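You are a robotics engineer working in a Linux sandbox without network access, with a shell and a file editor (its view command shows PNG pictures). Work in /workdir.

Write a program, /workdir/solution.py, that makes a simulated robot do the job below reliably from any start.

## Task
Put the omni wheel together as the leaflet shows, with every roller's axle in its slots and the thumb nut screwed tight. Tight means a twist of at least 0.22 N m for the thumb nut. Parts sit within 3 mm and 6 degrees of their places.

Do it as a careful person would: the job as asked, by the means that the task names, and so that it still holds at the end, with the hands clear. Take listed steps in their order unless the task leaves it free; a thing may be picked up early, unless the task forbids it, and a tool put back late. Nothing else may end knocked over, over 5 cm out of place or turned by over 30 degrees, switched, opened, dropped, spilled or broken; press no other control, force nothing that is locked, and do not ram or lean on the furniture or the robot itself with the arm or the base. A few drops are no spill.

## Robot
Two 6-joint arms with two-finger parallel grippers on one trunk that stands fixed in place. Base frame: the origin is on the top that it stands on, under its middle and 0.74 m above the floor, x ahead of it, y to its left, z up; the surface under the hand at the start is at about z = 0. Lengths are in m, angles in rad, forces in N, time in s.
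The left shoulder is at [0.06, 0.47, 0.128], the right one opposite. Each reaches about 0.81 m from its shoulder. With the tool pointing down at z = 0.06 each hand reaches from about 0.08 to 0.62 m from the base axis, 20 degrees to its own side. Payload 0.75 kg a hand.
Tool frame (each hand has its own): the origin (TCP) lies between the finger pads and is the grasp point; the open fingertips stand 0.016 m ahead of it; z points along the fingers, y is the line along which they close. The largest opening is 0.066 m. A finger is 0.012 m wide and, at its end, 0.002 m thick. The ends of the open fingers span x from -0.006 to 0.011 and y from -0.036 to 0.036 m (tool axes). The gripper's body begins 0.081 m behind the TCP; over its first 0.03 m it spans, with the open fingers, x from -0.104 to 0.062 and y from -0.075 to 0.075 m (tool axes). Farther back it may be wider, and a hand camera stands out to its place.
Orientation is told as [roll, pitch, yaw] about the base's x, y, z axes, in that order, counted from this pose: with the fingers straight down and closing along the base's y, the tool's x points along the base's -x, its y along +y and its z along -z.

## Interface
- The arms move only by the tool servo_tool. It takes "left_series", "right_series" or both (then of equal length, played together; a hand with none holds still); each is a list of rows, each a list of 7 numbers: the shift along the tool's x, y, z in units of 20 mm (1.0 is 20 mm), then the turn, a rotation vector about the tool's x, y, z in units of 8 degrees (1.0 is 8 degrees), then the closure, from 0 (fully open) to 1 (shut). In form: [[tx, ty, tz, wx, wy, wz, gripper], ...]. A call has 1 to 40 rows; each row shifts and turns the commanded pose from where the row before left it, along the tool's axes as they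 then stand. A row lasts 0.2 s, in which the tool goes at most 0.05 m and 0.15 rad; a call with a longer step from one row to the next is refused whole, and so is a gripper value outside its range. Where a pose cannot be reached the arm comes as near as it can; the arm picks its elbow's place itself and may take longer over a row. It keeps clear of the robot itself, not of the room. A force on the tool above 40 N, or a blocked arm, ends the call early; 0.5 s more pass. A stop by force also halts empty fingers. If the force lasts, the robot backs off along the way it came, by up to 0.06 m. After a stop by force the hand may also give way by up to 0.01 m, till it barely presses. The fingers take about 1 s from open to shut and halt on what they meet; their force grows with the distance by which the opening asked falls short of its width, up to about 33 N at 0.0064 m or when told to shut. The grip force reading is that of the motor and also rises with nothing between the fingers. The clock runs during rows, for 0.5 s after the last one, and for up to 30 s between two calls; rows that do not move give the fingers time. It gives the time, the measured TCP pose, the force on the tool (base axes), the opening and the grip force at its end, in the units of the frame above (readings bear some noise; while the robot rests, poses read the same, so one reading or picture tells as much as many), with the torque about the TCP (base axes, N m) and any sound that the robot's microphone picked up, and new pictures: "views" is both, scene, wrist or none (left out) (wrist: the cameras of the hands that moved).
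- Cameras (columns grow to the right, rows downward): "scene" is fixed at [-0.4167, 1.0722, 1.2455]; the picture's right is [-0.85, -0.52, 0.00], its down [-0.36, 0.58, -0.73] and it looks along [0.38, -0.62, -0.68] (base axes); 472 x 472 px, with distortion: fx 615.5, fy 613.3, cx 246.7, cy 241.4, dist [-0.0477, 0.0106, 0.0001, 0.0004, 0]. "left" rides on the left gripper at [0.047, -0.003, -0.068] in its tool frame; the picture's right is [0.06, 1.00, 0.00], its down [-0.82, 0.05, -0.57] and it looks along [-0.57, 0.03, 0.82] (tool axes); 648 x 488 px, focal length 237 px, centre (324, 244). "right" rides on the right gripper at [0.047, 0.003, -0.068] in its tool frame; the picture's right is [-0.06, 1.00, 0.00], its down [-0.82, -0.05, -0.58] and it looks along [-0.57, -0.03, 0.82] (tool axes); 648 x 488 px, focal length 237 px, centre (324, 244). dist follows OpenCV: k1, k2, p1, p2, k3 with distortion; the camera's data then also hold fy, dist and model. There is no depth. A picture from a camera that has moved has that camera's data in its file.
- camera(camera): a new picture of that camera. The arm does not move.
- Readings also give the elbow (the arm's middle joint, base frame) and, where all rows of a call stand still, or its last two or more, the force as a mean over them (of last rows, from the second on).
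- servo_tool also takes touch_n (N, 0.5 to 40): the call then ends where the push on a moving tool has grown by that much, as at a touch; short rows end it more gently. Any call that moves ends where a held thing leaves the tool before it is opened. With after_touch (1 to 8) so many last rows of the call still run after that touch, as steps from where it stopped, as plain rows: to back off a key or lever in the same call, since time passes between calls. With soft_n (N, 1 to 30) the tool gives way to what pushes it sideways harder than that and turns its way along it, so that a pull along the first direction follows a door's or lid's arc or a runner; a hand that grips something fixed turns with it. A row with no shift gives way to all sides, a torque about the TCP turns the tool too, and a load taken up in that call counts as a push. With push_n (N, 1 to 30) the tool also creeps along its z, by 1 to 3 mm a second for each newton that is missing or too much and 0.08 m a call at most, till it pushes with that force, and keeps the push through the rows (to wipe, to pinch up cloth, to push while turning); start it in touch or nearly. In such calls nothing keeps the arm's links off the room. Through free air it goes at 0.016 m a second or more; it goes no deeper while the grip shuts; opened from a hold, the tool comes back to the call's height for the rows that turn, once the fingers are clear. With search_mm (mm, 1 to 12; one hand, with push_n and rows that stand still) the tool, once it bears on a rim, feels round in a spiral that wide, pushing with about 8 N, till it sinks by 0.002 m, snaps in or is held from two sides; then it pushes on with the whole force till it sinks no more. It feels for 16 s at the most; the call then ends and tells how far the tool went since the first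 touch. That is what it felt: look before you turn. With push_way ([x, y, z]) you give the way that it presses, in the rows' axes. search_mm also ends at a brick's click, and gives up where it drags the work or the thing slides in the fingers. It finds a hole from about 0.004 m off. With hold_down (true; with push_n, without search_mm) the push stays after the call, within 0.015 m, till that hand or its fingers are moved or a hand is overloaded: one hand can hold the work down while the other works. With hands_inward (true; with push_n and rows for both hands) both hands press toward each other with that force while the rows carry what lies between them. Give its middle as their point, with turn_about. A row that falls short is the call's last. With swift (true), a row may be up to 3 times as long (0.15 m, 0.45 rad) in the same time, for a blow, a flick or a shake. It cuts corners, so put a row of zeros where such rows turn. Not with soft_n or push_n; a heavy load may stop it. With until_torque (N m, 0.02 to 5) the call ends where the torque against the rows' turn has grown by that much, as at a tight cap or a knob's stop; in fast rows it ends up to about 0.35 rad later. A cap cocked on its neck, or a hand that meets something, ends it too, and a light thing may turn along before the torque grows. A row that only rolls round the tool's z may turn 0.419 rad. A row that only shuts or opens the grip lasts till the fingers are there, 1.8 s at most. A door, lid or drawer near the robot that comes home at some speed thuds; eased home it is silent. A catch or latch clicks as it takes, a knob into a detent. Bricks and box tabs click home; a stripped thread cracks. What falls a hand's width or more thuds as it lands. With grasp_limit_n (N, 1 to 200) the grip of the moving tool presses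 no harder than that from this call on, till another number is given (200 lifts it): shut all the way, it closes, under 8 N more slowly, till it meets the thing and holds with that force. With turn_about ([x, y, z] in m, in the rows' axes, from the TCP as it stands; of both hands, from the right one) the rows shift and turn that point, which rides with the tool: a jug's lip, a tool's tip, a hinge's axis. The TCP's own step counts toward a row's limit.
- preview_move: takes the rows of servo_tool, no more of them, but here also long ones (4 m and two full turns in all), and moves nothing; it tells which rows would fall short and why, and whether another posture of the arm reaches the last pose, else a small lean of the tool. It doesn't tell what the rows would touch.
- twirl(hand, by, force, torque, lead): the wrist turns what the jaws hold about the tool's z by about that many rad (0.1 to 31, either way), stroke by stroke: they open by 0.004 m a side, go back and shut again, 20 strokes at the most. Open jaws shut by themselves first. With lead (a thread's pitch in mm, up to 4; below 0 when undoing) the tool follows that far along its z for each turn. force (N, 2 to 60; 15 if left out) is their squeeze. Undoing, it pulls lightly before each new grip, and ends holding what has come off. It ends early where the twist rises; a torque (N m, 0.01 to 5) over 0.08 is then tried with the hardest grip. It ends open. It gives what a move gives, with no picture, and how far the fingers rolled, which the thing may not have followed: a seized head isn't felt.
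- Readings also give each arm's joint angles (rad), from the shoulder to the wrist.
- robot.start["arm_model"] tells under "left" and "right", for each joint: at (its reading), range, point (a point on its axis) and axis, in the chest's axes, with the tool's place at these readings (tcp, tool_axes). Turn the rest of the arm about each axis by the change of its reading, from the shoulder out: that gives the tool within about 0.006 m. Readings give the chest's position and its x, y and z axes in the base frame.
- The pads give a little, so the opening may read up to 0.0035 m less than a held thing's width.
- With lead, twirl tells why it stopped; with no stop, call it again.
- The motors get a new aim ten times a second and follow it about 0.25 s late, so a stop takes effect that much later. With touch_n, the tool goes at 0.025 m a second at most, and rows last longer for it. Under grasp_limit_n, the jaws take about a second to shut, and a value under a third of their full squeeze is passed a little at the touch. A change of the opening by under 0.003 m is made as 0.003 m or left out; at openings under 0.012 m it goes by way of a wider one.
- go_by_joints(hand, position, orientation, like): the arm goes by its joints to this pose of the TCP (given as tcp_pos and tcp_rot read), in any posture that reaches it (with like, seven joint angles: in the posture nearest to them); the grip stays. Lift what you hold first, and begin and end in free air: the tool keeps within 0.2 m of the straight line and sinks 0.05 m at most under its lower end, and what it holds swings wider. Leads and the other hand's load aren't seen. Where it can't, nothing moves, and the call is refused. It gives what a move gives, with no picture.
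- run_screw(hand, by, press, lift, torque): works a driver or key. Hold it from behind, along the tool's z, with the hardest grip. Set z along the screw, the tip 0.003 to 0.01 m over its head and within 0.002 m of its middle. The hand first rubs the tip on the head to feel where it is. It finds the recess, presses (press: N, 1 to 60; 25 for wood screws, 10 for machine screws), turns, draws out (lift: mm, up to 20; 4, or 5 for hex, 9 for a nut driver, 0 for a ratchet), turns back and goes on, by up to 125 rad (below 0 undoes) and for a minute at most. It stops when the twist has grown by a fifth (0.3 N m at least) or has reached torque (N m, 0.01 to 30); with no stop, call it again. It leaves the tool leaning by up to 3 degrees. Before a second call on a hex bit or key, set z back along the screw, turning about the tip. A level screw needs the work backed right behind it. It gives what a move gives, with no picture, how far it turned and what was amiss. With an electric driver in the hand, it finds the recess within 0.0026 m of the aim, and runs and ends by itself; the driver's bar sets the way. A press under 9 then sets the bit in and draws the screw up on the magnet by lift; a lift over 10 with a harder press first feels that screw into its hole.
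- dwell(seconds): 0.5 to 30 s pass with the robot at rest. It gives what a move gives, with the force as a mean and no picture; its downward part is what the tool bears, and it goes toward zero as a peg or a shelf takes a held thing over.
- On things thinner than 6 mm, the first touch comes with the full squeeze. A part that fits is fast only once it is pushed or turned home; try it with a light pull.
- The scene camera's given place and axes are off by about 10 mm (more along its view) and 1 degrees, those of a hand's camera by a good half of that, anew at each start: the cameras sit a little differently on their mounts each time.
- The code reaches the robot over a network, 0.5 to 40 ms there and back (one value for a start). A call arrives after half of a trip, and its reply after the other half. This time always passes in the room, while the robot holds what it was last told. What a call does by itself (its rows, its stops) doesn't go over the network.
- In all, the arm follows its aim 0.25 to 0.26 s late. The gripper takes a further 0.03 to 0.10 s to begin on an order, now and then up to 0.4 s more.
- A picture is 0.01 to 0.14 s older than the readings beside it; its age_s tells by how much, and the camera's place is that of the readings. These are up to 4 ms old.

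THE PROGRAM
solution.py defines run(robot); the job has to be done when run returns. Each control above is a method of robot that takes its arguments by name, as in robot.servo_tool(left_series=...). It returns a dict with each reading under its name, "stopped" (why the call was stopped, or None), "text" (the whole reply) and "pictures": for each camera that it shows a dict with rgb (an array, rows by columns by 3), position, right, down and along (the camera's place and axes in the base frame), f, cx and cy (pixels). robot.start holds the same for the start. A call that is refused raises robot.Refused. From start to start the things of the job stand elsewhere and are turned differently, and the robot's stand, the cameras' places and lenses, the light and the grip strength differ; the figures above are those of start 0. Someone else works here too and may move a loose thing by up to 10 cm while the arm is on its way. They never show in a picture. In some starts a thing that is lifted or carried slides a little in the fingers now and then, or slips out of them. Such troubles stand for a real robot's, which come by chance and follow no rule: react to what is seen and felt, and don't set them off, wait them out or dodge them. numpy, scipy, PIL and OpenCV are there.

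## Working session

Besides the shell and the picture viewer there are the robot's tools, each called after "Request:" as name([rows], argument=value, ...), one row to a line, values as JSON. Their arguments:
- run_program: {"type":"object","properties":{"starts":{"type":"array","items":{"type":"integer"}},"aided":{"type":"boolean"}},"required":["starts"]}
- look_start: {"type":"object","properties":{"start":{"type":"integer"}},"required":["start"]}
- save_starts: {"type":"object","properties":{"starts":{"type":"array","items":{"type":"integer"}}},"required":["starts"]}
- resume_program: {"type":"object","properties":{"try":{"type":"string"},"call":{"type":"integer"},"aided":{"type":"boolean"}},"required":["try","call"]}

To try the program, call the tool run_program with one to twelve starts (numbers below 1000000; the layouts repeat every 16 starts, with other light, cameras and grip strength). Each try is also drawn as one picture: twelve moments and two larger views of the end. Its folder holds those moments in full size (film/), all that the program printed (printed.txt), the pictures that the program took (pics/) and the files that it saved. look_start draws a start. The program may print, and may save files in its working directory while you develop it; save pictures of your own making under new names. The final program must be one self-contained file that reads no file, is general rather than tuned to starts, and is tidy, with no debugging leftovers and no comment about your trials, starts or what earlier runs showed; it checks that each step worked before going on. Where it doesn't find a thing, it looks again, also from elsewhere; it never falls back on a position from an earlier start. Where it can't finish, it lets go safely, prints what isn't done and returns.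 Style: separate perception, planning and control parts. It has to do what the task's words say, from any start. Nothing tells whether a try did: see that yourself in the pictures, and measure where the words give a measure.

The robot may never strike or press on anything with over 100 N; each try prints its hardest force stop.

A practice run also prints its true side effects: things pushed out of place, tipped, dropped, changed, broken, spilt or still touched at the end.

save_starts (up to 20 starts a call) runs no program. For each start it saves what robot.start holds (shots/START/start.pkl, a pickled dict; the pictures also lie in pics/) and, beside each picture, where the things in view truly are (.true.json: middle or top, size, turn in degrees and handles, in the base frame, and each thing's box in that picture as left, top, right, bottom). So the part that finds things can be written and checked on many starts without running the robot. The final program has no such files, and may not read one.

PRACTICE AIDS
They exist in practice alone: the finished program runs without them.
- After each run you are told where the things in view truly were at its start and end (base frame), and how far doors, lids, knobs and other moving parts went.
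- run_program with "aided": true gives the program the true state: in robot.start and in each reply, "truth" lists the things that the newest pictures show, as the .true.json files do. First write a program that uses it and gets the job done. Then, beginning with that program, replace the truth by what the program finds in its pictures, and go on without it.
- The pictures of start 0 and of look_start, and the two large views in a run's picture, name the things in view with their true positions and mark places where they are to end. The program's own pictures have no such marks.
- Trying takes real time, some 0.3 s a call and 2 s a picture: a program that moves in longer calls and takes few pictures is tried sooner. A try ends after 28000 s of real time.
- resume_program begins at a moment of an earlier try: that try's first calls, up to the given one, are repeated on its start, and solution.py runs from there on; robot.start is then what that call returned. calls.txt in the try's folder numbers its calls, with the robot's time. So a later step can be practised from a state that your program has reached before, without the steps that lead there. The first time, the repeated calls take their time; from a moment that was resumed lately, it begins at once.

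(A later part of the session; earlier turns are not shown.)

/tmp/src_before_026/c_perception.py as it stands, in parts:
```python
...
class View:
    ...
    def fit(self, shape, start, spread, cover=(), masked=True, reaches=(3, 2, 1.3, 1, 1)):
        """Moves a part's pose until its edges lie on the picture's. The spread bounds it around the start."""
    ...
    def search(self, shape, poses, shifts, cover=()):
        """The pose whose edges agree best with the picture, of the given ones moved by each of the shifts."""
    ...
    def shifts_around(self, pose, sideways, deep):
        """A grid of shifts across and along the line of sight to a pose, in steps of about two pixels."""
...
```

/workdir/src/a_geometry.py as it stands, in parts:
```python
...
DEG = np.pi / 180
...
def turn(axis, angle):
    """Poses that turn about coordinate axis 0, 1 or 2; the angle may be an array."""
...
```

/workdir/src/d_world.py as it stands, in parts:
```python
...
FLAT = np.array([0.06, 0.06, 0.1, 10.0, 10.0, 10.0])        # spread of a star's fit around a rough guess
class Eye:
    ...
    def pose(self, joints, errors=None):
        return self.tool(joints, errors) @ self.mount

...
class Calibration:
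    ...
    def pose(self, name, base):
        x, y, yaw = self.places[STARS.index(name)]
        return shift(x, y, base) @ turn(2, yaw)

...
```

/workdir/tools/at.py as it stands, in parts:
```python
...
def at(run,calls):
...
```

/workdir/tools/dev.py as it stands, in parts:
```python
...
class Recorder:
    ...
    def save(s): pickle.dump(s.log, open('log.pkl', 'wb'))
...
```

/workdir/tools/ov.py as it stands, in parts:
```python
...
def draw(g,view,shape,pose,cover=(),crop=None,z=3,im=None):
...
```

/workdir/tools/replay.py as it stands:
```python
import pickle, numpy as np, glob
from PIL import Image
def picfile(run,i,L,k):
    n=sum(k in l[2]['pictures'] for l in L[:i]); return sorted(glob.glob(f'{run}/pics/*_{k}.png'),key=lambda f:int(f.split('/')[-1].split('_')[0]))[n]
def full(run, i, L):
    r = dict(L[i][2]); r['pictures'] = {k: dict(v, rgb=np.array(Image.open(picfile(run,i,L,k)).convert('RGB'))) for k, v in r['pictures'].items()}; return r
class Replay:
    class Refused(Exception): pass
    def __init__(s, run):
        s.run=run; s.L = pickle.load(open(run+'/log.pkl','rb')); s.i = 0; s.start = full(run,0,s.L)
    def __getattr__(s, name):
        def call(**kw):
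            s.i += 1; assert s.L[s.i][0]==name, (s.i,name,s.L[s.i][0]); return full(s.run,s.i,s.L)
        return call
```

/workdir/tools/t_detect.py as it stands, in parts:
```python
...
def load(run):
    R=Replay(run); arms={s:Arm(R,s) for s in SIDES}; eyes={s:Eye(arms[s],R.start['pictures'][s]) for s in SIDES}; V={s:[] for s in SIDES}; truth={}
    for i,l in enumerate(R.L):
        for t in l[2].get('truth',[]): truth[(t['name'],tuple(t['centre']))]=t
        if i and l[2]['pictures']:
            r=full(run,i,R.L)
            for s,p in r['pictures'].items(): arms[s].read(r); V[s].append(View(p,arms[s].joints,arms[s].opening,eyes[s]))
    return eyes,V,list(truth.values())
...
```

View /workdir/runs/028_start4/film.png

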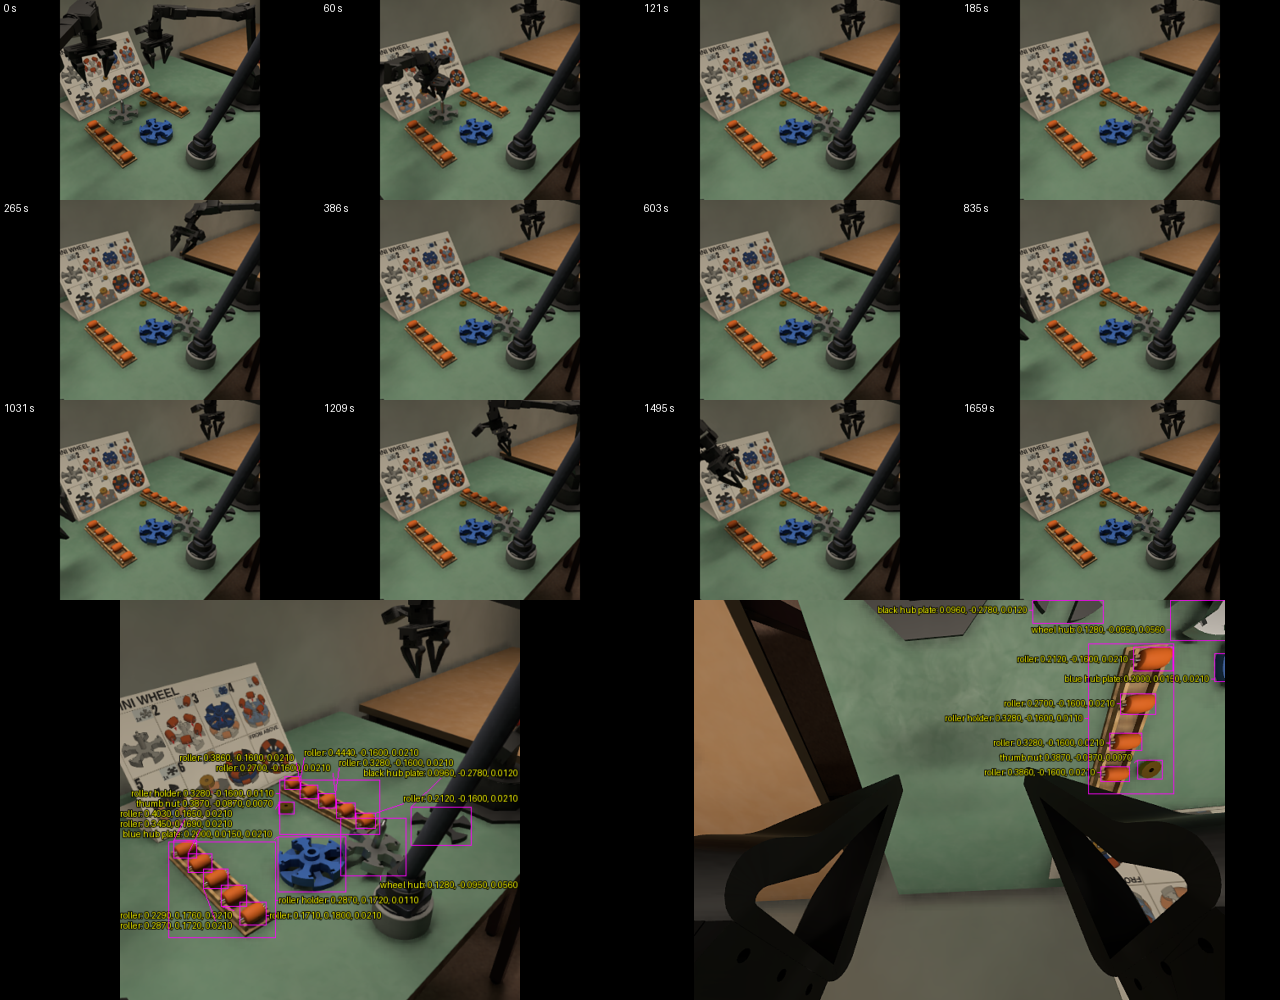

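```bash
cd /workdir; grep -H "SETBACK" runs/02[5-8]*/notes.txt | grep -v "not to be seen" | cut -c1-170; python3 - <<'E'
import pickle
L=pickle.load(open('/workdir/runs/028_start4/log.pkl','rb'))
for i in range(27,35):
    n,kw,r,t=L[i]
    print(i,n,kw if n=='servo_tool' else '',r.get('time_s'),r.get('left_tcp_pos'),r.get('left_gripper_width'),r.get('left_finger_force'),r.get('left_ft_force'),[l for l in r['text'].split('\n') if 'sound' in l.lower() or 'thud' in l or 'stopp' in l])
for i in range(30,70):
    for t in L[i][2].get('truth',[]):
        if t['name']=='wheel hub': print(i,t); break
    else: continue
    break
E
```

```text
runs/025_start1/notes.txt:339 663s SETBACK the black is not properly in the hand
runs/025_start10/notes.txt:187 369s SETBACK the right arm was stopped: stopped in row 9 (right hand): the held thing left the tool; the commanded pose is now the measured
runs/025_start10/notes.txt:406 809s SETBACK the nut is not on the stud
runs/025_start10/notes.txt:445 915s SETBACK the nut is not on the stud
runs/025_start10/notes.txt:483 1017s SETBACK the nut is not on the stud
runs/025_start10/notes.txt:522 1120s SETBACK the nut is not on the stud
runs/025_start10/notes.txt:560 1219s SETBACK the nut is not on the stud
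runs/025_start10/notes.txt:598 1322s SETBACK the nut is not on the stud
runs/025_start10/notes.txt:636 1425s SETBACK the nut is not on the stud
runs/025_start10/notes.txt:674 1527s SETBACK the nut is not on the stud
runs/025_start10/notes.txt:712 1630s SETBACK the nut is not on the stud
runs/025_start10/notes.txt:750 1733s SETBACK the nut is not on the stud
runs/025_start10/notes.txt:788 1836s SETBACK the nut is not on the stud
runs/025_start10/notes.txt:826 1939s SETBACK the nut is not on the stud
runs/025_start12/notes.txt:145 308s SETBACK the blue is not where it was
runs/025_start12/notes.txt:166 365s SETBACK the blue is not where it was
runs/025_start12/notes.txt:187 421s SETBACK the blue is not where it was
runs/025_start12/notes.txt:208 476s SETBACK the blue is not where it was
runs/025_start12/notes.txt:229 533s SETBACK the blue is not where it was
runs/025_start12/notes.txt:250 589s SETBACK the blue is not where it was
runs/025_start12/notes.txt:271 646s SETBACK the blue is not where it was
runs/025_start12/notes.txt:292 702s SETBACK the blue is not where it was
runs/025_start12/notes.txt:313 758s SETBACK the blue is not where it was
runs/025_start12/notes.txt:334 814s SETBACK the blue is not where it was
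runs/025_start12/notes.txt:355 870s SETBACK the blue is not where it was
runs/025_start12/notes.txt:376 927s SETBACK the blue is not where it was
runs/025_start12/notes.txt:397 983s SETBACK the blue is not where it was
runs/025_start14/notes.txt:394 737s SETBACK the black plate does not go down
runs/025_start14/notes.txt:454 866s SETBACK the nut is not on the stud
runs/025_start14/notes.txt:493 969s SETBACK the nut is not on the stud
runs/025_start14/notes.txt:531 1071s SETBACK the nut is not on the stud
runs/025_start14/notes.txt:570 1177s SETBACK the nut is not on the stud
runs/025_start14/notes.txt:573 1181s SETBACK the left arm was stopped: stopped in row 3 (left hand): the force on the tool passed its limit at 40 N (the readings are from
runs/025_start14/notes.txt:611 1285s SETBACK the nut is not on the stud
runs/025_start14/notes.txt:649 1390s SETBACK the nut is not on the stud
runs/025_start14/notes.txt:688 1496s SETBACK the nut is not on the stud
runs/025_start14/notes.txt:726 1600s SETBACK the nut is not on the stud
runs/025_start14/notes.txt:729 1604s SETBACK the left arm was stopped: stopped in row 3 (left hand): the force on the tool passed its limit at 40 N (the readings are from
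runs/025_start14/notes.txt:767 1708s SETBACK the nut is not on the stud
runs/025_start14/notes.txt:806 1815s SETBACK the nut is not on the stud
runs/025_start2/notes.txt:297 594s SETBACK the black is not where it was
runs/025_start2/notes.txt:318 650s SETBACK the black is not where it was
runs/025_start2/notes.txt:339 706s SETBACK the black is not where it was
runs/025_start2/notes.txt:360 762s SETBACK the black is not where it was
runs/025_start2/notes.txt:381 819s SETBACK the black is not where it was
runs/025_start2/notes.txt:402 875s SETBACK the black is not where it was
runs/025_start2/notes.txt:423 931s SETBACK the black is not where it was
runs/025_start2/notes.txt:444 988s SETBACK the black is not where it was
runs/025_start2/notes.txt:465 1044s SETBACK the black is not where it was
runs/025_start2/notes.txt:486 1099s SETBACK the black is not where it was
runs/025_start2/notes.txt:507 1155s SETBACK the black is not where it was
runs/025_start2/notes.txt:528 1209s SETBACK the black is not where it was
runs/025_start2/notes.txt:549 1263s SETBACK the black is not where it was
runs/025_start4/notes.txt:492 949s SETBACK the right wrist was stopped: stopped in row 6 (right hand): the force on the tool passed its limit at 40 N (the readings are fr
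runs/025_start6/notes.txt:178 350s SETBACK the blue is not where it was
runs/026_start11/notes.txt:262 538s SETBACK the roller is not properly in the hand
runs/026_start13/notes.txt:209 434s SETBACK the left arm has no way there
runs/026_start13/notes.txt:236 507s SETBACK a roller is not in its pocket
runs/026_start13/notes.txt:321 676s SETBACK the left arm has no way there
runs/026_start13/notes.txt:339 717s SETBACK the left arm has no way there
runs/026_start13/notes.txt:368 793s SETBACK the left arm has no way there
runs/026_start13/notes.txt:387 840s SETBACK the left arm has no way there
runs/026_start13/notes.txt:424 922s SETBACK the left arm has no way there
runs/026_start13/notes.txt:443 969s SETBACK the left arm has no way there
runs/026_start13/notes.txt:480 1051s SETBACK the left arm has no way there
runs/026_start13/notes.txt:499 1098s SETBACK the left arm has no way there
runs/026_start13/notes.txt:533 1178s SETBACK the left arm has no way there
runs/026_start13/notes.txt:552 1225s SETBACK the left arm has no way there
runs/026_start13/notes.txt:586 1306s SETBACK the left arm has no way there
runs/026_start15/notes.txt:157 316s SETBACK the blue is not where it was
runs/026_start15/notes.txt:235 486s SETBACK the fingers do not get down to the roller
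runs/026_start15/notes.txt:256 543s SETBACK a roller is not in its pocket
runs/026_start3/notes.txt:297 586s SETBACK the right arm was stopped: time_s: 585.6
runs/026_start3/notes.txt:320 641s SETBACK the right arm was stopped: time_s: 640.4
runs/026_start3/notes.txt:343 696s SETBACK the right arm was stopped: time_s: 695.2
runs/026_start3/notes.txt:366 752s SETBACK the right arm was stopped: time_s: 750.8
runs/026_start3/notes.txt:389 806s SETBACK the right arm was stopped: time_s: 805.0
runs/026_start3/notes.txt:412 861s SETBACK the right arm was stopped: time_s: 860.6
runs/026_start3/notes.txt:435 917s SETBACK the right arm was stopped: time_s: 916.1
runs/026_start3/notes.txt:458 972s SETBACK the right arm was stopped: time_s: 971.3
runs/026_start3/notes.txt:481 1027s SETBACK the right arm was stopped: time_s: 1026.5
runs/026_start3/notes.txt:504 1082s SETBACK the right arm was stopped: time_s: 1081.5
runs/026_start3/notes.txt:527 1137s SETBACK the right arm was stopped: time_s: 1136.2
runs/026_start3/notes.txt:550 1192s SETBACK the right arm was stopped: time_s: 1191.0
runs/026_start3/notes.txt:573 1246s SETBACK the right arm was stopped: time_s: 1245.4
runs/026_start5/notes.txt:356 680s SETBACK the nut is not where it was
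runs/026_start7/notes.txt:138 275s SETBACK the right arm has no way there
runs/026_start7/notes.txt:156 320s SETBACK the right arm has no way there
runs/026_start7/notes.txt:185 394s SETBACK the right arm has no way there
runs/026_start7/notes.txt:220 485s SETBACK the right arm has no way there
runs/026_start7/notes.txt:253 569s SETBACK the right arm has no way there
runs/026_start7/notes.txt:271 609s SETBACK the right arm has no way there
runs/026_start7/notes.txt:308 692s SETBACK the right arm has no way there
runs/026_start7/notes.txt:343 784s SETBACK the right arm has no way there
runs/026_start7/notes.txt:379 871s SETBACK the right arm has no way there
runs/026_start7/notes.txt:397 911s SETBACK the right arm has no way there
runs/026_start7/notes.txt:434 994s SETBACK the right arm has no way there
runs/026_start7/notes.txt:452 1035s SETBACK the right arm has no way there
runs/026_start7/notes.txt:489 1118s SETBACK the right arm has no way there
runs/026_start8/notes.txt:228 460s SETBACK the wheel is not where it was
runs/026_start8/notes.txt:254 528s SETBACK a roller is not in its pocket
runs/026_start8/notes.txt:354 728s SETBACK the left arm was stopped: stopped in row 8 (left hand): the force on the tool passed its limit at 40 N (the readings are from a
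runs/026_start8/notes.txt:376 788s SETBACK the left arm was stopped: stopped in row 11 (left hand): the force on the tool passed its limit at 40 N (the readings are from 
runs/026_start8/notes.txt:408 868s SETBACK the wheel is not where it was
runs/026_start8/notes.txt:430 927s SETBACK the left arm was stopped: stopped in row 7 (left hand): the force on the tool passed its limit at 40 N (the readings are from a
runs/026_start8/notes.txt:466 1012s SETBACK the left arm was stopped: stopped in row 6 (left hand): the force on the tool passed its limit at 40 N (the readings are from 
runs/026_start8/notes.txt:488 1070s SETBACK the left arm was stopped: stopped in row 8 (left hand): the force on the tool passed its limit at 40 N (the readings are from 
runs/026_start8/notes.txt:522 1153s SETBACK the left arm was stopped: stopped in row 5 (left hand): the force on the tool passed its limit at 40 N (the readings are from 
runs/026_start8/notes.txt:544 1210s SETBACK the left arm was stopped: stopped in row 7 (left hand): the force on the tool passed its limit at 40 N (the readings are from 
runs/026_start8/notes.txt:616 1369s SETBACK the black plate does not go down
runs/026_start8/notes.txt:668 1498s SETBACK the black plate does not go down
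runs/026_start8/notes.txt:746 1699s SETBACK the black plate does not go down
runs/026_start9/notes.txt:302 597s SETBACK the right arm has no way there
runs/026_start9/notes.txt:320 640s SETBACK the right arm has no way there
runs/026_start9/notes.txt:353 714s SETBACK the right arm has no way there
runs/026_start9/notes.txt:371 755s SETBACK the right arm has no way there
runs/026_start9/notes.txt:405 830s SETBACK the right arm has no way there
runs/026_start9/notes.txt:423 870s SETBACK the right arm has no way there
runs/026_start9/notes.txt:455 942s SETBACK the right arm has no way there
runs/026_start9/notes.txt:473 983s SETBACK the right arm has no way there
runs/026_start9/notes.txt:505 1056s SETBACK the right arm has no way there
runs/026_start9/notes.txt:523 1097s SETBACK the right arm has no way there
runs/026_start9/notes.txt:555 1170s SETBACK the right arm has no way there
runs/026_start9/notes.txt:573 1211s SETBACK the right arm has no way there
runs/026_start9/notes.txt:604 1285s SETBACK the right arm has no way there
runs/028_start13/notes.txt:22 61s SETBACK the hub is not where it was
runs/028_start4/notes.txt:31 77s SETBACK the left arm was stopped: stopped in row 17 (left hand): the held thing left the tool; the commanded pose is now the measured one
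runs/028_start7/notes.txt:65 155s SETBACK the fingers have missed the roller
runs/028_start7/notes.txt:340 708s SETBACK no arm can bring the nut to the wheel
runs/028_start8/notes.txt:516 985s SETBACK the wheel is not where it was
runs/028_start9/notes.txt:140 292s SETBACK the blue is not where it was
27 servo_tool {'left_series': 2} 67.5 [0.3853, 0.0333, 0.0813] 0.0401 0.0 [-0.6, 2.7, -7.6] []
28 servo_tool {'left_series': 2} 68.8 [0.3857, 0.0318, 0.0834] 0.0151 33.4 [6.4, -7.7, 0.5] []
29 servo_tool {'left_series': 12} 71.7 [0.3839, 0.0338, 0.1133] 0.0151 33.1 [-0.7, -0.1, -8.4] []
30 servo_tool {'left_series': 24} 76.4 [0.1127, -0.091, 0.1813] 0.0 26.0 [-1.6, 4.9, -3.3] ['stopped in row 17 (left hand): the held thing left the tool; the commanded pose is now the measured one']
31 go_by_joints  77.1 [0.1127, -0.0911, 0.1813] 0.0 25.6 [1.8, -10.9, 4.1] []
32 servo_tool {'left_series': 2} 78.2 [0.1127, -0.0911, 0.1813] 0.0101 0.0 [1.7, -4.6, 1.0] []
33 servo_tool {'left_series': 2} 79.8 [0.1127, -0.0911, 0.1813] 0.0655 0.1 [1.6, -4.6, 0.8] []
34 servo_tool {'left_series': 37} 88.0 [0.3178, 0.1513, 0.2485] 0.0655 0.0 [11.2, -8.9, 4.6] []
30 {'name': 'wheel hub', 'centre': [0.128, -0.095, 0.056], 'size': [0.125, 0.128, 0.084], 'yaw': 161.0, 'tilt': 14, 'foot_top_z': [-0.005, 0.117]}
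```

```bash
cd /workdir; f(){ awk -v a=$2 -v b=$3 '$1>=a && $1<=b' runs/028_start$1/notes.txt | grep -v "nut  0\.[0-5]" | cut -c1-200; echo; }; f 7 52 66 ; f 7 335 375 | grep -v "s roller  \|s star "; f 8 490 545 | grep -v "s roller  "
```

```text
52 124s A0 [ 0.8 -0.4 12.6]
53 125s A [ 0.  -0.4 12.7]
54 128s B0 [-1.5 -0.6 13.1]
54 128s B [-1.5 -0.6 13.1]
55 131s D0 [-1.   0.4 -1.2]
55 131s D [-1.   0.4 -1.2]
59 136s star hub 0.93/262
59 136s roller  0.89/73
59 136s seated [-0.1  0.1 -0.5]deg [-0.1  0.5 -1.4]
59 136s next roller left 1.67 True
61 144s roller  0.82/68
64 149s pick roller [-0.2  0.1  0.4]deg [0.2 0.6 0.3]
65 155s SETBACK the fingers have missed the roller

336 701s load black 0.74/216
336 701s plate end [-0.5 -0.5  0.2]deg [ 0.  -0.1  1.2]
340 708s mounted [0.2 0.  0. ]deg [ 0.1 -0.1  0.1]
340 708s SETBACK no arm can bring the nut to the wheel
358 748s nut  0.86/93
358 748s nut  0.88/94
358 748s nut  0.86/94
358 748s nut  0.73/80
358 748s nut  0.68/73
358 748s survey [] set()
358 748s next nut right 1.56 False
360 758s nut  1.00/62
365 765s pick nut [ 0.5 -0.2  0.4]deg [-0.9 -0.4 -0.7]
369 775s load nut 0.98/59
374 783s nut  1.00/62
374 783s next nut left 0.58 True

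490 940s twist 29.00 -0.00 32.00 [-168.0, -118.0] 
491 942s twist 41.00 0.02 32.00 [-168.0, -130.0] 
492 943s twist 53.00 0.03 32.00 [-168.0, -142.0] 
493 945s twist 65.00 0.09 32.00 [-168.0, -154.0] 
494 947s twist 77.00 0.06 32.00 [-168.0, -166.0] 
495 949s twist 89.00 0.05 32.00 [-168.0, -178.0] 
498 951s star black 0.91/183
498 951s started nut  0.84/85
498 951s gap 0.26 12.50 48.76 [('wheel', [0.344, -0.015, 0.042], -168.0, 0), ('thumb', [0.343, -0.015, 0.079], -178.0, 0)]
500 956s at nut [ 0.2  0.1 -0.2]deg [ 0.3 -0.2  0.7]
503 959s twist 5.00 0.03 32.00 [-168.0, 177.0] 
504 961s twist 17.00 0.03 32.00 [-168.0, 166.0] 
505 963s twist 29.00 0.09 32.00 [-168.0, 154.0] 
506 964s twist 41.00 0.16 32.00 [-169.0, 142.0] 
507 966s twist 53.00 0.28 32.00 [-169.0, 131.0] 
508 968s twist 58.00 0.30 32.00 [-170.0, 126.0] 
509 969s twist 63.00 0.33 32.00 [-170.0, 121.0] 
516 985s star black 0.39/82
516 985s SETBACK the wheel is not where it was
536 1028s star black 0.93/246
536 1028s star black 0.90/91
536 1028s star black 0.95/178
536 1028s star black 0.80/36
536 1028s star black 0.94/244
536 1028s star black 0.96/52
536 1028s star black 0.89/216
536 1028s star black 0.00/0
536 1028s survey [] set()
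538 1038s star black 0.95/216
538 1038s started nut  0.79/80
538 1038s gap 0.47 27.07 -25.52 [('wheel', [0.343, -0.016, 0.042], -170.0, 0), ('thumb', [0.342, -0.017, 0.079], 121.0, 0)]
538 1038s brace [  2.3 191.    0.5  28.1] 0.26 25.07 [ 30.  60. -30.]
543 1046s friction 0.04
```

```bash
cd /workdir; cat tools/at.py tools/ov.py | head -70; sed -n 60,68p runs/028_start7/calls.txt; python3 - <<'E'
import pickle
L=pickle.load(open('/workdir/runs/028_start7/log.pkl','rb'))
for i in range(60,68):
    n,kw,r,t=L[i]
    print(i,n,kw if n=='servo_tool' else '',r.get('time_s'),r.get('left_tcp_pos'),r.get('left_gripper_width'),r.get('left_finger_force'),[(t['centre'],t['yaw']) for t in r.get('truth',[]) if t['name']=='roller' and t['centre'][1]>0.15])
L=pickle.load(open('/workdir/runs/028_start8/log.pkl','rb'))
for i in range(509,518):
    n,kw,r,t=L[i]
    print(i,n,kw if n=='servo_tool' else '',r.get('time_s'),r.get('left_tcp_pos'),r.get('right_tcp_pos'),r.get('left_gripper_width'),r.get('right_gripper_width'),list(r['pictures']))
E
awk '$1>=538' runs/028_start8/notes.txt | cut -c1-200; ls runs/028_start8/pics | tail -30 | tr '\n' ' '
```

```text
# replays a run with its own code and hands back (job, views, fits) at chosen calls
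from ov import *
class Stop(BaseException): pass
def at(run,calls):
    run='/workdir/runs/'+run; g=code(run); R=Replay(run); fits={}; job=[]
    g['snap']=lambda job:None; g['Recorder'].save=lambda s:None
    fit=g['View'].fit; init=g['Assembly'].__init__; look=g['Hand'].look
    def f(s,shape,start,spread,cover=(),*a,**k):
        r=fit(s,shape,start,spread,cover,*a,**k)
        if R.i in calls: fits.setdefault(R.i,[]).append(dict(view=s,shape=shape,start=start,cover=cover,fit=r,pose=s.pose,name=[n for n,x in g['SHAPES'].items() if x is shape]))
        return r
    def i2(s,r): job.append(s); init(s,r)
    send=g['Arm'].send
    def s2(s,*a,**k):
        if R.i>=max(calls): raise Stop
        return send(s,*a,**k)
    g['View'].fit=f; g['Assembly'].__init__=i2; g['Arm'].send=s2; g['Assembly'].withdraw=lambda s:None
    try: g['run'](R)
    except Stop: pass
    return g,job[0],fits
import sys,time; sys.path[:0]=['/workdir/tools']
from replay import *; from mont import mont
def code(run=None):
    g={}
    src=open(run+'/solution.py').read() if run else ''.join(open(f).read() for f in sorted(glob.glob('/workdir/src/[a-g]_*.py')))
    exec(compile(src.replace("open('notes.txt','w')","open('/tmp/notes.txt','w')"),'sol','exec'),g); return g
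def draw(g,view,shape,pose,cover=(),crop=None,z=3,im=None):
    import cv2
    if im is None: im=cv2.resize(np.clip(255*(view.rgb/255.)**.7,0,255).astype(np.uint8),None,fx=z,fy=z,interpolation=cv2.INTER_CUBIC)
    seen=view.visible(shape,pose,cover); P,D=(x[seen] for x in shape.contour(np.linalg.inv(pose)[:3,3])); px,n,_=view.normals(pose,P,D)
    if len(px):
        o,s=view.nearest_edges(px,n,1,shape.orange)
        for p,a,b in zip(px,o,s): cv2.circle(im,tuple(np.round(((p+.5)*z-.5)*8).astype(int)),10,(0,255,0) if abs(a)<.6 and b>5 else ((255,0,0) if b>5 else (0,120,255)),-1,cv2.LINE_AA,3)
    return im
60 143.5 s servo_tool
61 144.2 s servo_tool
62 147.5 s servo_tool
63 148.4 s servo_tool
64 149.3 s servo_tool
65 155.1 s servo_tool
66 156.8 s servo_tool
67 159.7 s servo_tool
68 161.2 s servo_tool
60 servo_tool {'left_series': 30} 143.5 [0.3185, 0.2132, 0.0592] 0.0439 0.0 [([0.129, 0.228, 0.021], -6.0), ([0.245, 0.216, 0.021], 174.0), ([0.303, 0.21, 0.021], 174.0)]
61 servo_tool {'left_series': 1, 'views': 'wrist'} 144.2 [0.3187, 0.2133, 0.0593] 0.0439 0.0 [([0.129, 0.228, 0.021], -6.0), ([0.245, 0.216, 0.021], 174.0), ([0.303, 0.21, 0.021], 174.0)]
62 servo_tool {'left_series': 13} 147.5 [0.3086, 0.2051, 0.0306] 0.0442 0.1 [([0.129, 0.228, 0.021], -6.0), ([0.245, 0.216, 0.021], 174.0), ([0.303, 0.21, 0.021], 174.0)]
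63 servo_tool {'left_series': 2} 148.4 [0.3076, 0.2047, 0.0301] 0.0442 0.1 [([0.128, 0.228, 0.021], -6.0), ([0.244, 0.216, 0.021], 174.0), ([0.302, 0.21, 0.021], 174.0)]
64 servo_tool {'left_series': 2} 149.3 [0.3069, 0.2046, 0.0299] 0.0442 0.6 [([0.128, 0.228, 0.021], -6.0), ([0.244, 0.216, 0.021], 174.0), ([0.301, 0.21, 0.021], 174.0)]
65 servo_tool {'left_series': 2} 155.1 [0.3069, 0.2038, 0.0312] 0.0343 33.0 [([0.126, 0.225, 0.032], -5.0), ([0.241, 0.215, 0.026], 175.0), ([0.299, 0.209, 0.022], 175.0)]
66 servo_tool {'left_series': 2} 156.8 [0.3047, 0.2029, 0.034] 0.0434 0.1 [([0.13, 0.223, 0.021], -5.0), ([0.246, 0.213, 0.021], -5.0), ([0.303, 0.209, 0.021], -5.0)]
67 servo_tool {'left_series': 11} 159.7 [0.3182, 0.2094, 0.0581] 0.0442 0.1 [([0.13, 0.223, 0.021], -5.0), ([0.246, 0.213, 0.021], -5.0), ([0.303, 0.209, 0.021], -5.0)]
509 servo_tool {'right_series': 4} 968.8 [0.2849, 0.0188, 0.0667] [0.3431, -0.0195, 0.093] 0.0 0.032 []
510 go_by_joints  969.6 [0.2849, 0.0188, 0.0667] [0.3431, -0.0195, 0.093] 0.0 0.032 []
511 servo_tool {'right_series': 2} 970.7 [0.285, 0.0188, 0.0666] [0.343, -0.0194, 0.0943] 0.0 0.0562 []
512 go_by_joints  971.5 [0.2853, 0.0194, 0.0674] [0.343, -0.0193, 0.0944] 0.0 0.0562 []
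513 servo_tool {'left_series': 13} 974.7 [0.2589, 0.0347, 0.0907] [0.3431, -0.0192, 0.0946] 0.0 0.0562 []
514 servo_tool {'left_series': 40} 983.3 [0.2864, 0.4405, 0.2829] [0.343, -0.0191, 0.0946] 0.0 0.0562 []
515 servo_tool {'left_series': 1} 984.1 [0.2865, 0.44, 0.2829] [0.343, -0.0191, 0.0946] 0.0 0.0562 []
516 servo_tool {'right_series': 1, 'views': 'wrist'} 984.8 [0.2867, 0.4398, 0.283] [0.343, -0.0191, 0.0947] 0.0 0.0562 ['right']
517 servo_tool {'left_series': 2} 986.2 [0.2871, 0.4398, 0.2831] [0.343, -0.0191, 0.0948] 0.0101 0.0562 []
538 1038s star black 0.95/216
538 1038s started nut  0.79/80
538 1038s gap 0.47 27.07 -25.52 [('wheel', [0.343, -0.016, 0.042], -170.0, 0), ('thumb', [0.342, -0.017, 0.079], 121.0, 0)]
538 1038s brace [  2.3 191.    0.5  28.1] 0.26 25.07 [ 30.  60. -30.]
543 1046s friction 0.04
546 1053s at nut [ 0.2  0.2 -0. ]deg [ 0.3 -0.   0.2]
551 1066s star black 0.84/158
552 1070s brace at [-0.   1.2  1.7]
553 1074s braced [ 2.1 -4.8  1.3] F [-4.   9.4 19. ] T [-0.02, 0.13, -0.09] roll -0.23 w 0.00 None 
556 1076s star black 0.91/196
556 1076s started nut  0.86/87
556 1076s gap 0.16 26.73 -25.44 [('wheel', [0.343, -0.017, 0.042], -170.0, 0), ('thumb', [0.342, -0.017, 0.079], 121.0, 0)]
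561 1083s at nut [-0.   0.  -0.1]deg [-0.2  0.5 -0.3]
564 1086s twist 5.00 0.39 32.00 [-170.0, 118.0] 
565 1087s twist 10.00 0.43 32.40 [-170.0, 115.0] 
572 1104s star black 0.90/193
572 1104s started nut  0.84/85
572 1104s gap 0.26 19.21 -25.49 [('wheel', [0.343, -0.017, 0.042], -170.0, 0), ('thumb', [0.342, -0.017, 0.079], 114.0, 0)]
575 1113s END real 2535
533_right.json 533_right.png 549_right.json 549_right.png 567_right.json 567_right.png 572_right.json 572_right.png 574_right.json 574_right.png 577_right.json 577_right.png 579_right.json 579_right.png 582_left.json 582_left.png 584_left.json 584_left.png 586_left.json 586_left.png 588_left.json 588_left.png 590_right.json 590_right.png 604_left.json 604_left.png 609_right.json 609_right.png 625_right.json 625_right.png 
```

```bash
cd /workdir/tools; cat > o.py <<'E'
from at import *
from PIL import Image
g,job,fits=at('028_start7',[61])
f=fits[61][0]; im=draw(g,f['view'],f['shape'],f['fit'].pose,f['cover'],z=2)
import pickle
L=pickle.load(open('/workdir/runs/028_start7/log.pkl','rb'))
print(L[64][2]['left_tcp_rot'],[t for t in L[64][2]['truth'] if 'holder' in t['name']],[t for t in L[65][2]['truth'] if 'holder' in t['name']])
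Image.fromarray(im).save('/workdir/view/a.png')
E
python3 o.py
```

```text
61 144s END real 16
[-0.422, -0.242, -1.579] [{'name': 'roller holder', 'centre': [0.186, 0.222, 0.011], 'size': [0.06, 0.27, 0.022], 'yaw': -96.0, 'tilt': 0, 'foot_top_z': [0.0, 0.023]}] [{'name': 'roller holder', 'centre': [0.183, 0.22, 0.019], 'size': [0.06, 0.27, 0.022], 'yaw': -95.0, 'tilt': 3, 'foot_top_z': [0.0, 0.039]}]
```

View /workdir/view/a.png

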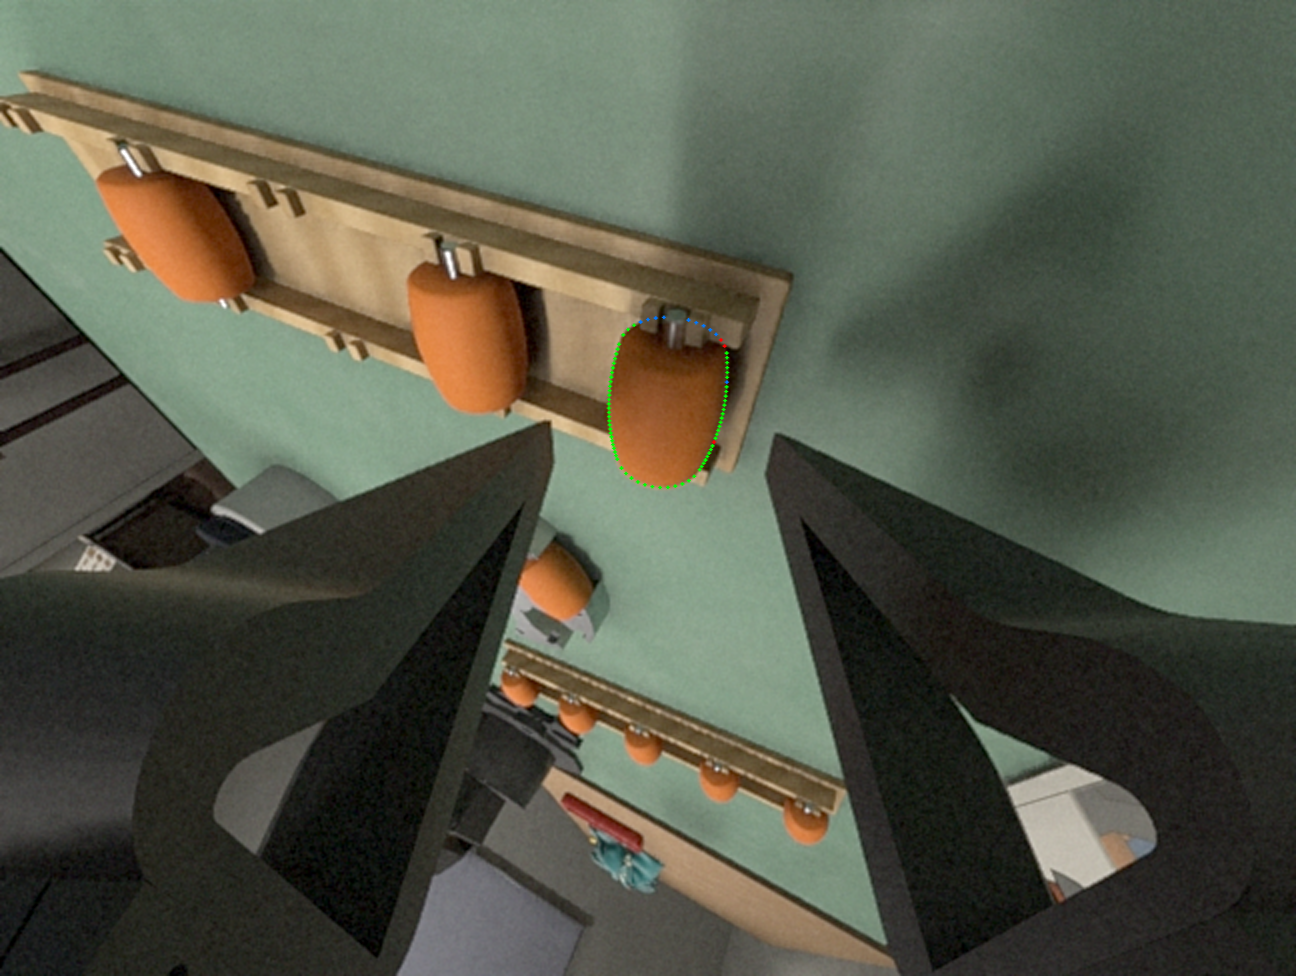

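```bash
cd /workdir/tools; cat > o.py <<'E'
from at import *
from PIL import Image
g,job,fits=at('028_start8',[498,516])
ims=[]
for c in (498,516):
    f=fits[c][0]; ims.append(draw(g,f['view'],f['shape'],f['fit'].pose,f['cover'],z=1))
    print(f['fit'].support,(f['pose']@f['start'])[:3,3],np.degrees(g['heading']((f['pose']@f['start'])[:,0])),(f['pose']@f['fit'].pose)[:3,3])
print(job.world.pose('black'))
Image.fromarray(np.hstack(ims)).save('/workdir/view/a.png')
E
time python3 o.py
```

```text
Setback: the wheel is not where it was
516 985s END real 36
0.905940594059406 [340.7 -13.1  47.8] 84.93289410039375 [340.8 -13.5  47.9]
0.3904761904761905 [338.8 -12.7  47. ] 84.7545325900183 [339.6 -13.4  47.5]
[[  0.1  -1.    0.  340.8]
 [  1.    0.1   0.  -13.5]
 [  0.    0.    1.   47.8]
 [  0.    0.    0.    1. ]]
real	0m37.383s
user	0m39.166s
sys	0m0.276s
```

View /workdir/view/a.png

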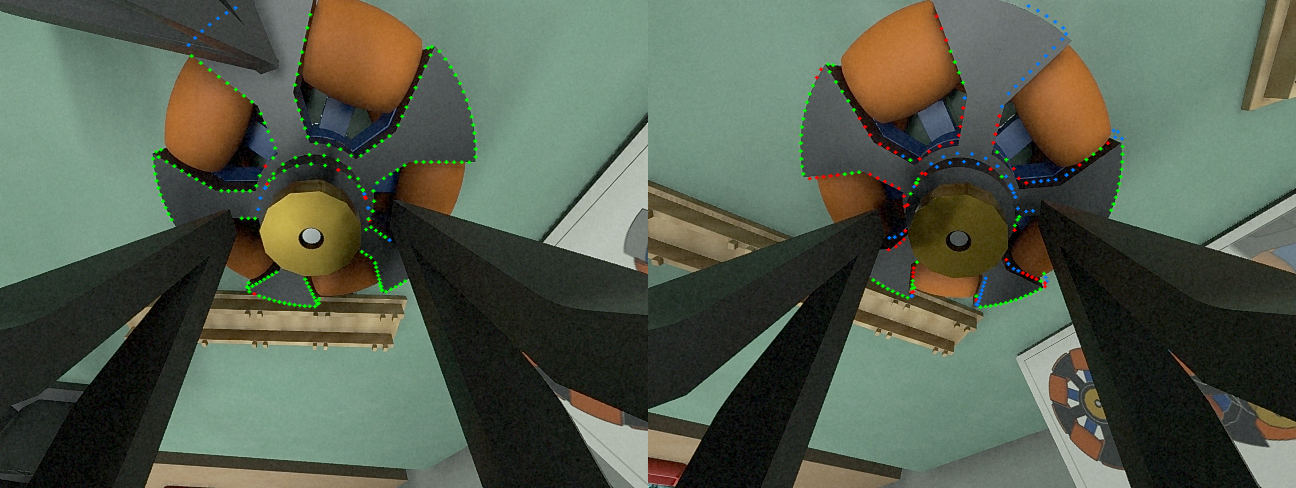

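```bash
cd /workdir/tools; cat > o.py <<'E'
from at import *
import pickle
g,job,fits=at('028_start8',[516])
f=fits[516][0]; v=f['view']; sh=f['shape']; cov=f['cover']; turn=g['turn']; DEG=g['DEG']; FLAT=g['FLAT']
p=f['fit'].pose
for reaches in [(3,2,1.3,1,1),(5,4,3,2,1.3,1,1),(8,6,4,3,2,1.3,1)]:
    for s in (f['start'],p):
        r=v.fit(sh,s,FLAT,cov,reaches=reaches); print(reaches,r.support,r.count,g['twist_between'](p,r.pose)*[57,57,57,1,1,1])
t=time.time()
s=v.search(sh,f['start']@turn(2,np.arange(-5,5.1,1.25)*DEG),v.shifts_around(p,4,4),cov); r=v.fit(sh,s,FLAT,cov); print('fine',r.support,r.count,g['twist_between'](p,r.pose)*[57,57,57,1,1,1],time.time()-t)
for d in (-2.5,2.5):
    r=v.fit(sh,f['start']@turn(2,d*DEG),FLAT,cov); print(d,r.support,r.count)
E
time python3 o.py; cd ..; for r in runs/02[5-8]*; do awk -v r=$r '$3=="star" {n[$1]++; l[$1]=$0; split($5,a,"/"); s[$1]=a[1]} END{for(k in n) if(n[k]==1 && s[k]<0.76) print r, l[k]}' $r/notes.txt; done | awk '{print $1,$2,$5,$6}' | sort | awk '{printf "%s %s %s %s; ", $1,$2,$3,$4}' | sed 's/runs\///g' | cut -c1-3000
```

```text
Setback: the wheel is not where it was
516 985s END real 29
(3, 2, 1.3, 1, 1) 0.3904761904761905 82 [ 0. -0. -0. -0.  0.  0.]
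(3, 2, 1.3, 1, 1) 0.9523809523809523 200 [ 0.4 -1.7 -1.6 -1.1 -0.4  0.3]
(5, 4, 3, 2, 1.3, 1, 1) 0.9476190476190476 199 [ 0.4 -1.7 -1.6 -1.1 -0.4  0.3]
(5, 4, 3, 2, 1.3, 1, 1) 0.9476190476190476 199 [ 0.4 -1.7 -1.6 -1.1 -0.4  0.3]
(8, 6, 4, 3, 2, 1.3, 1) 0.9476190476190476 199 [ 0.4 -1.7 -1.6 -1.1 -0.4  0.3]
(8, 6, 4, 3, 2, 1.3, 1) 0.9476190476190476 199 [ 0.4 -1.7 -1.6 -1.1 -0.4  0.3]
fine 0.9476190476190476 199 [ 0.4 -1.7 -1.6 -1.1 -0.4  0.3] 0.07002806663513184
-2.5 0.9476190476190476 199
2.5 0.35406698564593303 74
025_start4 470 black 0.75/163; 025_start6 178 blue 0.06/35; 025_start6 440 black 0.72/190; 025_start6 479 black 0.75/178; 026_start15 157 blue 0.05/31; 026_start15 78 hub 0.72/201; 026_start5 477 black 0.75/177; 028_start10 415 black 0.75/172; 028_start13 22 hub 0.03/10; 028_start14 386 black 0.75/198; 028_start7 476 black 0.74/172; 028_start8 516 black 0.39/82; 028_start9 140 blue 0.06/36; 
real	0m30.329s
user	0m32.032s
sys	0m0.192s
```

```bash
cd /workdir/tools; ls ../runs/028_start7/state_3[3-6]*; cat > o.py <<'E'
from ov import *
import pickle
np.set_printoptions(precision=1,suppress=True)
for n in (340,358):
    d=pickle.load(open('/workdir/runs/028_start7/state_%d.pkl'%n,'rb')); w=d['world']
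    print(n,w['nut'][:3,3],w['leaflet'][:3,3],np.degrees(np.arctan2(w['leaflet'][1,0],w['leaflet'][0,0])),len(w['holder_seats']),w['rollers'],w['shunned'].__len__())
    print(np.array(w['holder_seats']).round().tolist())
E
python3 o.py; cat dry.py | head -80
```

```text
../runs/028_start7/state_340.pkl
../runs/028_start7/state_358.pkl
340 [ 488.6 -185.6    0. ] [458.7  41.6   0. ] 0.9599999999999991 10 [] 1
[[244.0, 218.0], [301.0, 215.0], [185.0, 222.0], [287.0, -100.0], [344.0, -91.0], [128.0, 228.0], [229.0, -107.0], [402.0, -85.0], [172.0, -116.0], [70.0, 233.0]]
358 [ 488.3 -186.2    0. ] [457.4  80.    0. ] -0.5760000000000008 10 [] 1
[[244.0, 218.0], [301.0, 215.0], [185.0, 222.0], [287.0, -100.0], [344.0, -91.0], [128.0, 228.0], [229.0, -107.0], [402.0, -85.0], [172.0, -116.0], [70.0, 233.0]]
# kinematic dry run of the whole job: ideal arms, ideal sight
import sys,time,pickle,json,glob,traceback,warnings
for f in sorted(glob.glob('/workdir/src/[a-g]_*.py')): exec(compile(open(f).read(),f,'exec'))
np.set_printoptions(precision=2,suppress=True,linewidth=200)
LOG=[]; VERB=False
def note(*a):
    if VERB: print('   ',*a)
    if a[0]=='next': LOG.append(f'{a[2][0]}{a[1][:2] if a[1]!="roller" else ""}{a[3]:.1f}'+('' if a[4] else 'R'))
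    if a[0]=='stand': LOG.append(f'(hub {a[3].round()}>{a[4].round()})')
    if a[0]=='SETBACK': LOG.append(f'<<{a[1]}>>')
    if a[0]=='brace': LOG.append(f'brace{a[1][0]:.1f}')
def watch(*a): pass
def brief(*a): return ['']
def tr(*a): return []
_print=print
S={}
def follow(s,path,speed=0,**k):
    assert np.isfinite(path).all()
    S['elbow']=min(S['elbow'],path[:,2].min()); s.joints=path[-1].copy()
    J=S['job']
    if J.world.leaflet is not None:
        T=J.eyes[s.side].tool(path); r=J.planner.body_room(T).min()
        if r<S['room']: S['room']=r; S['where']=(len(LOG),T[J.planner.body_room(T).argmin()][:3,3].round())
def settle(s,goal,gauge,tries=0):
    assert np.isfinite(goal).all()
    S['fine']=min(S['fine'],goal[2]); s.joints=goal.copy(); return True
def roll(s,a,pace=0,**k):
    s.joints=s.joints+[0,0,0,0,0,a]; assert abs(s.joints[5])<3.1,s.joints
    if 'push_n' in k: S['gap']-=a/2/np.pi*PITCH
    return .4 if s.closure>.9 else 0
def grip(s,o): s.closure=1-o/66; s.opening=max(o,30)
Arm.follow,Arm.settle,Arm.roll,Arm.grip=follow,settle,roll,grip
Arm.anchor=Arm.ease=Arm.press=lambda *a,**k:None
Hand.look=lambda s,**k:None; Hand.holds=lambda s,n:True
def jit(mm,deg): return twisted(np.r_[0,0,RNG.normal()*deg*DEG,RNG.normal(size=2)*mm,0])
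World.sight_star=lambda s,v,name,*a,**k:s.pose(name)
World.sight_roller=lambda s,v,site,*a,**k:site@(jit(2,1.5) if 'swings' not in k else np.eye(4))
World.sight_nut=lambda s,v,p,*a,**k:p@jit(2,5)
def sight_load(s,v,load):
    if getattr(load,'seen',0): return load.pose
    load.seen=1; return twisted(RNG.normal(size=6)*[.005,.03 if load.name!='nut' else .005,.01,.6,.3,1])@load.pose
World.sight_load=sight_load
World.sight_started_nut=lambda s,v,h:shift(z=S['gap'])@turn(2,RNG.uniform(0,.5))
def layout(w,k,noise,moved):
    T={}
    for f in glob.glob(f'/workdir/shots/{k}/pics/*.true.json'):
        j=json.load(open(f)); j=j if isinstance(j,list) else j.get('things',j)
        for t in j: T[t['name'],tuple(t['centre'])]=t
    w.leaflet={4:shift(490,-23),9:shift(510,84),10:shift(518,-107),14:shift(503,-6),2:shift(530,60),8:shift(510,10),5:shift(515,0)}.get(k,shift(515,0))
    G=jit(4*noise,.6*noise)
    for (n,c),t in T.items():
        p=G@shift(c[0]*1000,c[1]*1000)@turn(2,t['yaw']*DEG)
        if n=='roller':
            if all(apart(p,r)>20 for r in w.rollers): w.rollers.append(shift(z=21)@p@turn(2,np.pi/2))
        elif n=='roller holder':
            for i in range(-2,3):
                if all(apart(p@shift(0,58.1*i,21),r)>20 for r in w.rollers): w.rollers.append(p@shift(0,58.1*i,21))
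        elif n=='thumb nut': w.nut=p
        elif 'leaf' in n: w.leaflet=p@turn(2,np.pi/2)@shift(-96.5)
        else:
            m={'wheel hub':'hub','blue hub plate':'blue','black hub plate':'black'}[n]; w.calibration.restart(m,p@turn(2,STEP/2*(m=='blue'))); w.placed.add(m)
    w.leaflet=w.leaflet@jit(6*noise,1.5*noise); w.holder_seats=[s[:2,3] for s in w.rollers]
    if len(w.rollers)!=10 or len(w.placed)!=3 or w.nut is None: LOG.append('INCOMPLETE')
    if moved:
        n=RNG.choice(['hub','blue','black','nut']); old=w.pose(n); w.take(n,old)
        for _ in range(100):
            a=RNG.uniform(0,7); p=shift(*RNG.uniform(50,100)*np.array([np.cos(a),np.sin(a)]))@old@turn(2,RNG.uniform(-1,1))
            P=Planner(w,{}); r=RIM if n!='nut' else 20
            if min(gap_to(p[None,None,:3,3],P.pillars)[0],P.gap_to_leaflet(p[None,None,:3,3])[0])>r+3 and p[0,3]>50: break
        else: p=old
        w.lay(n,p); LOG.append(f'[{n} at {p[:2,3].round()}]')
def dry(k,seed,moved=False):
    global RNG
    RNG=np.random.default_rng(1000*seed+k); LOG.clear()
    class R: start=pickle.load(open(f'/workdir/shots/{k}/start.pkl','rb'))
    job=Assembly(R); S.update(job=job,elbow=9,fine=9,room=999,gap=7.5,where=None)
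    for e in job.eyes.values(): e.errors=e.errors+RNG.normal(size=18)*Eye.SPREAD*(seed>0)
    first=[1]
    def survey():
        if first:
```

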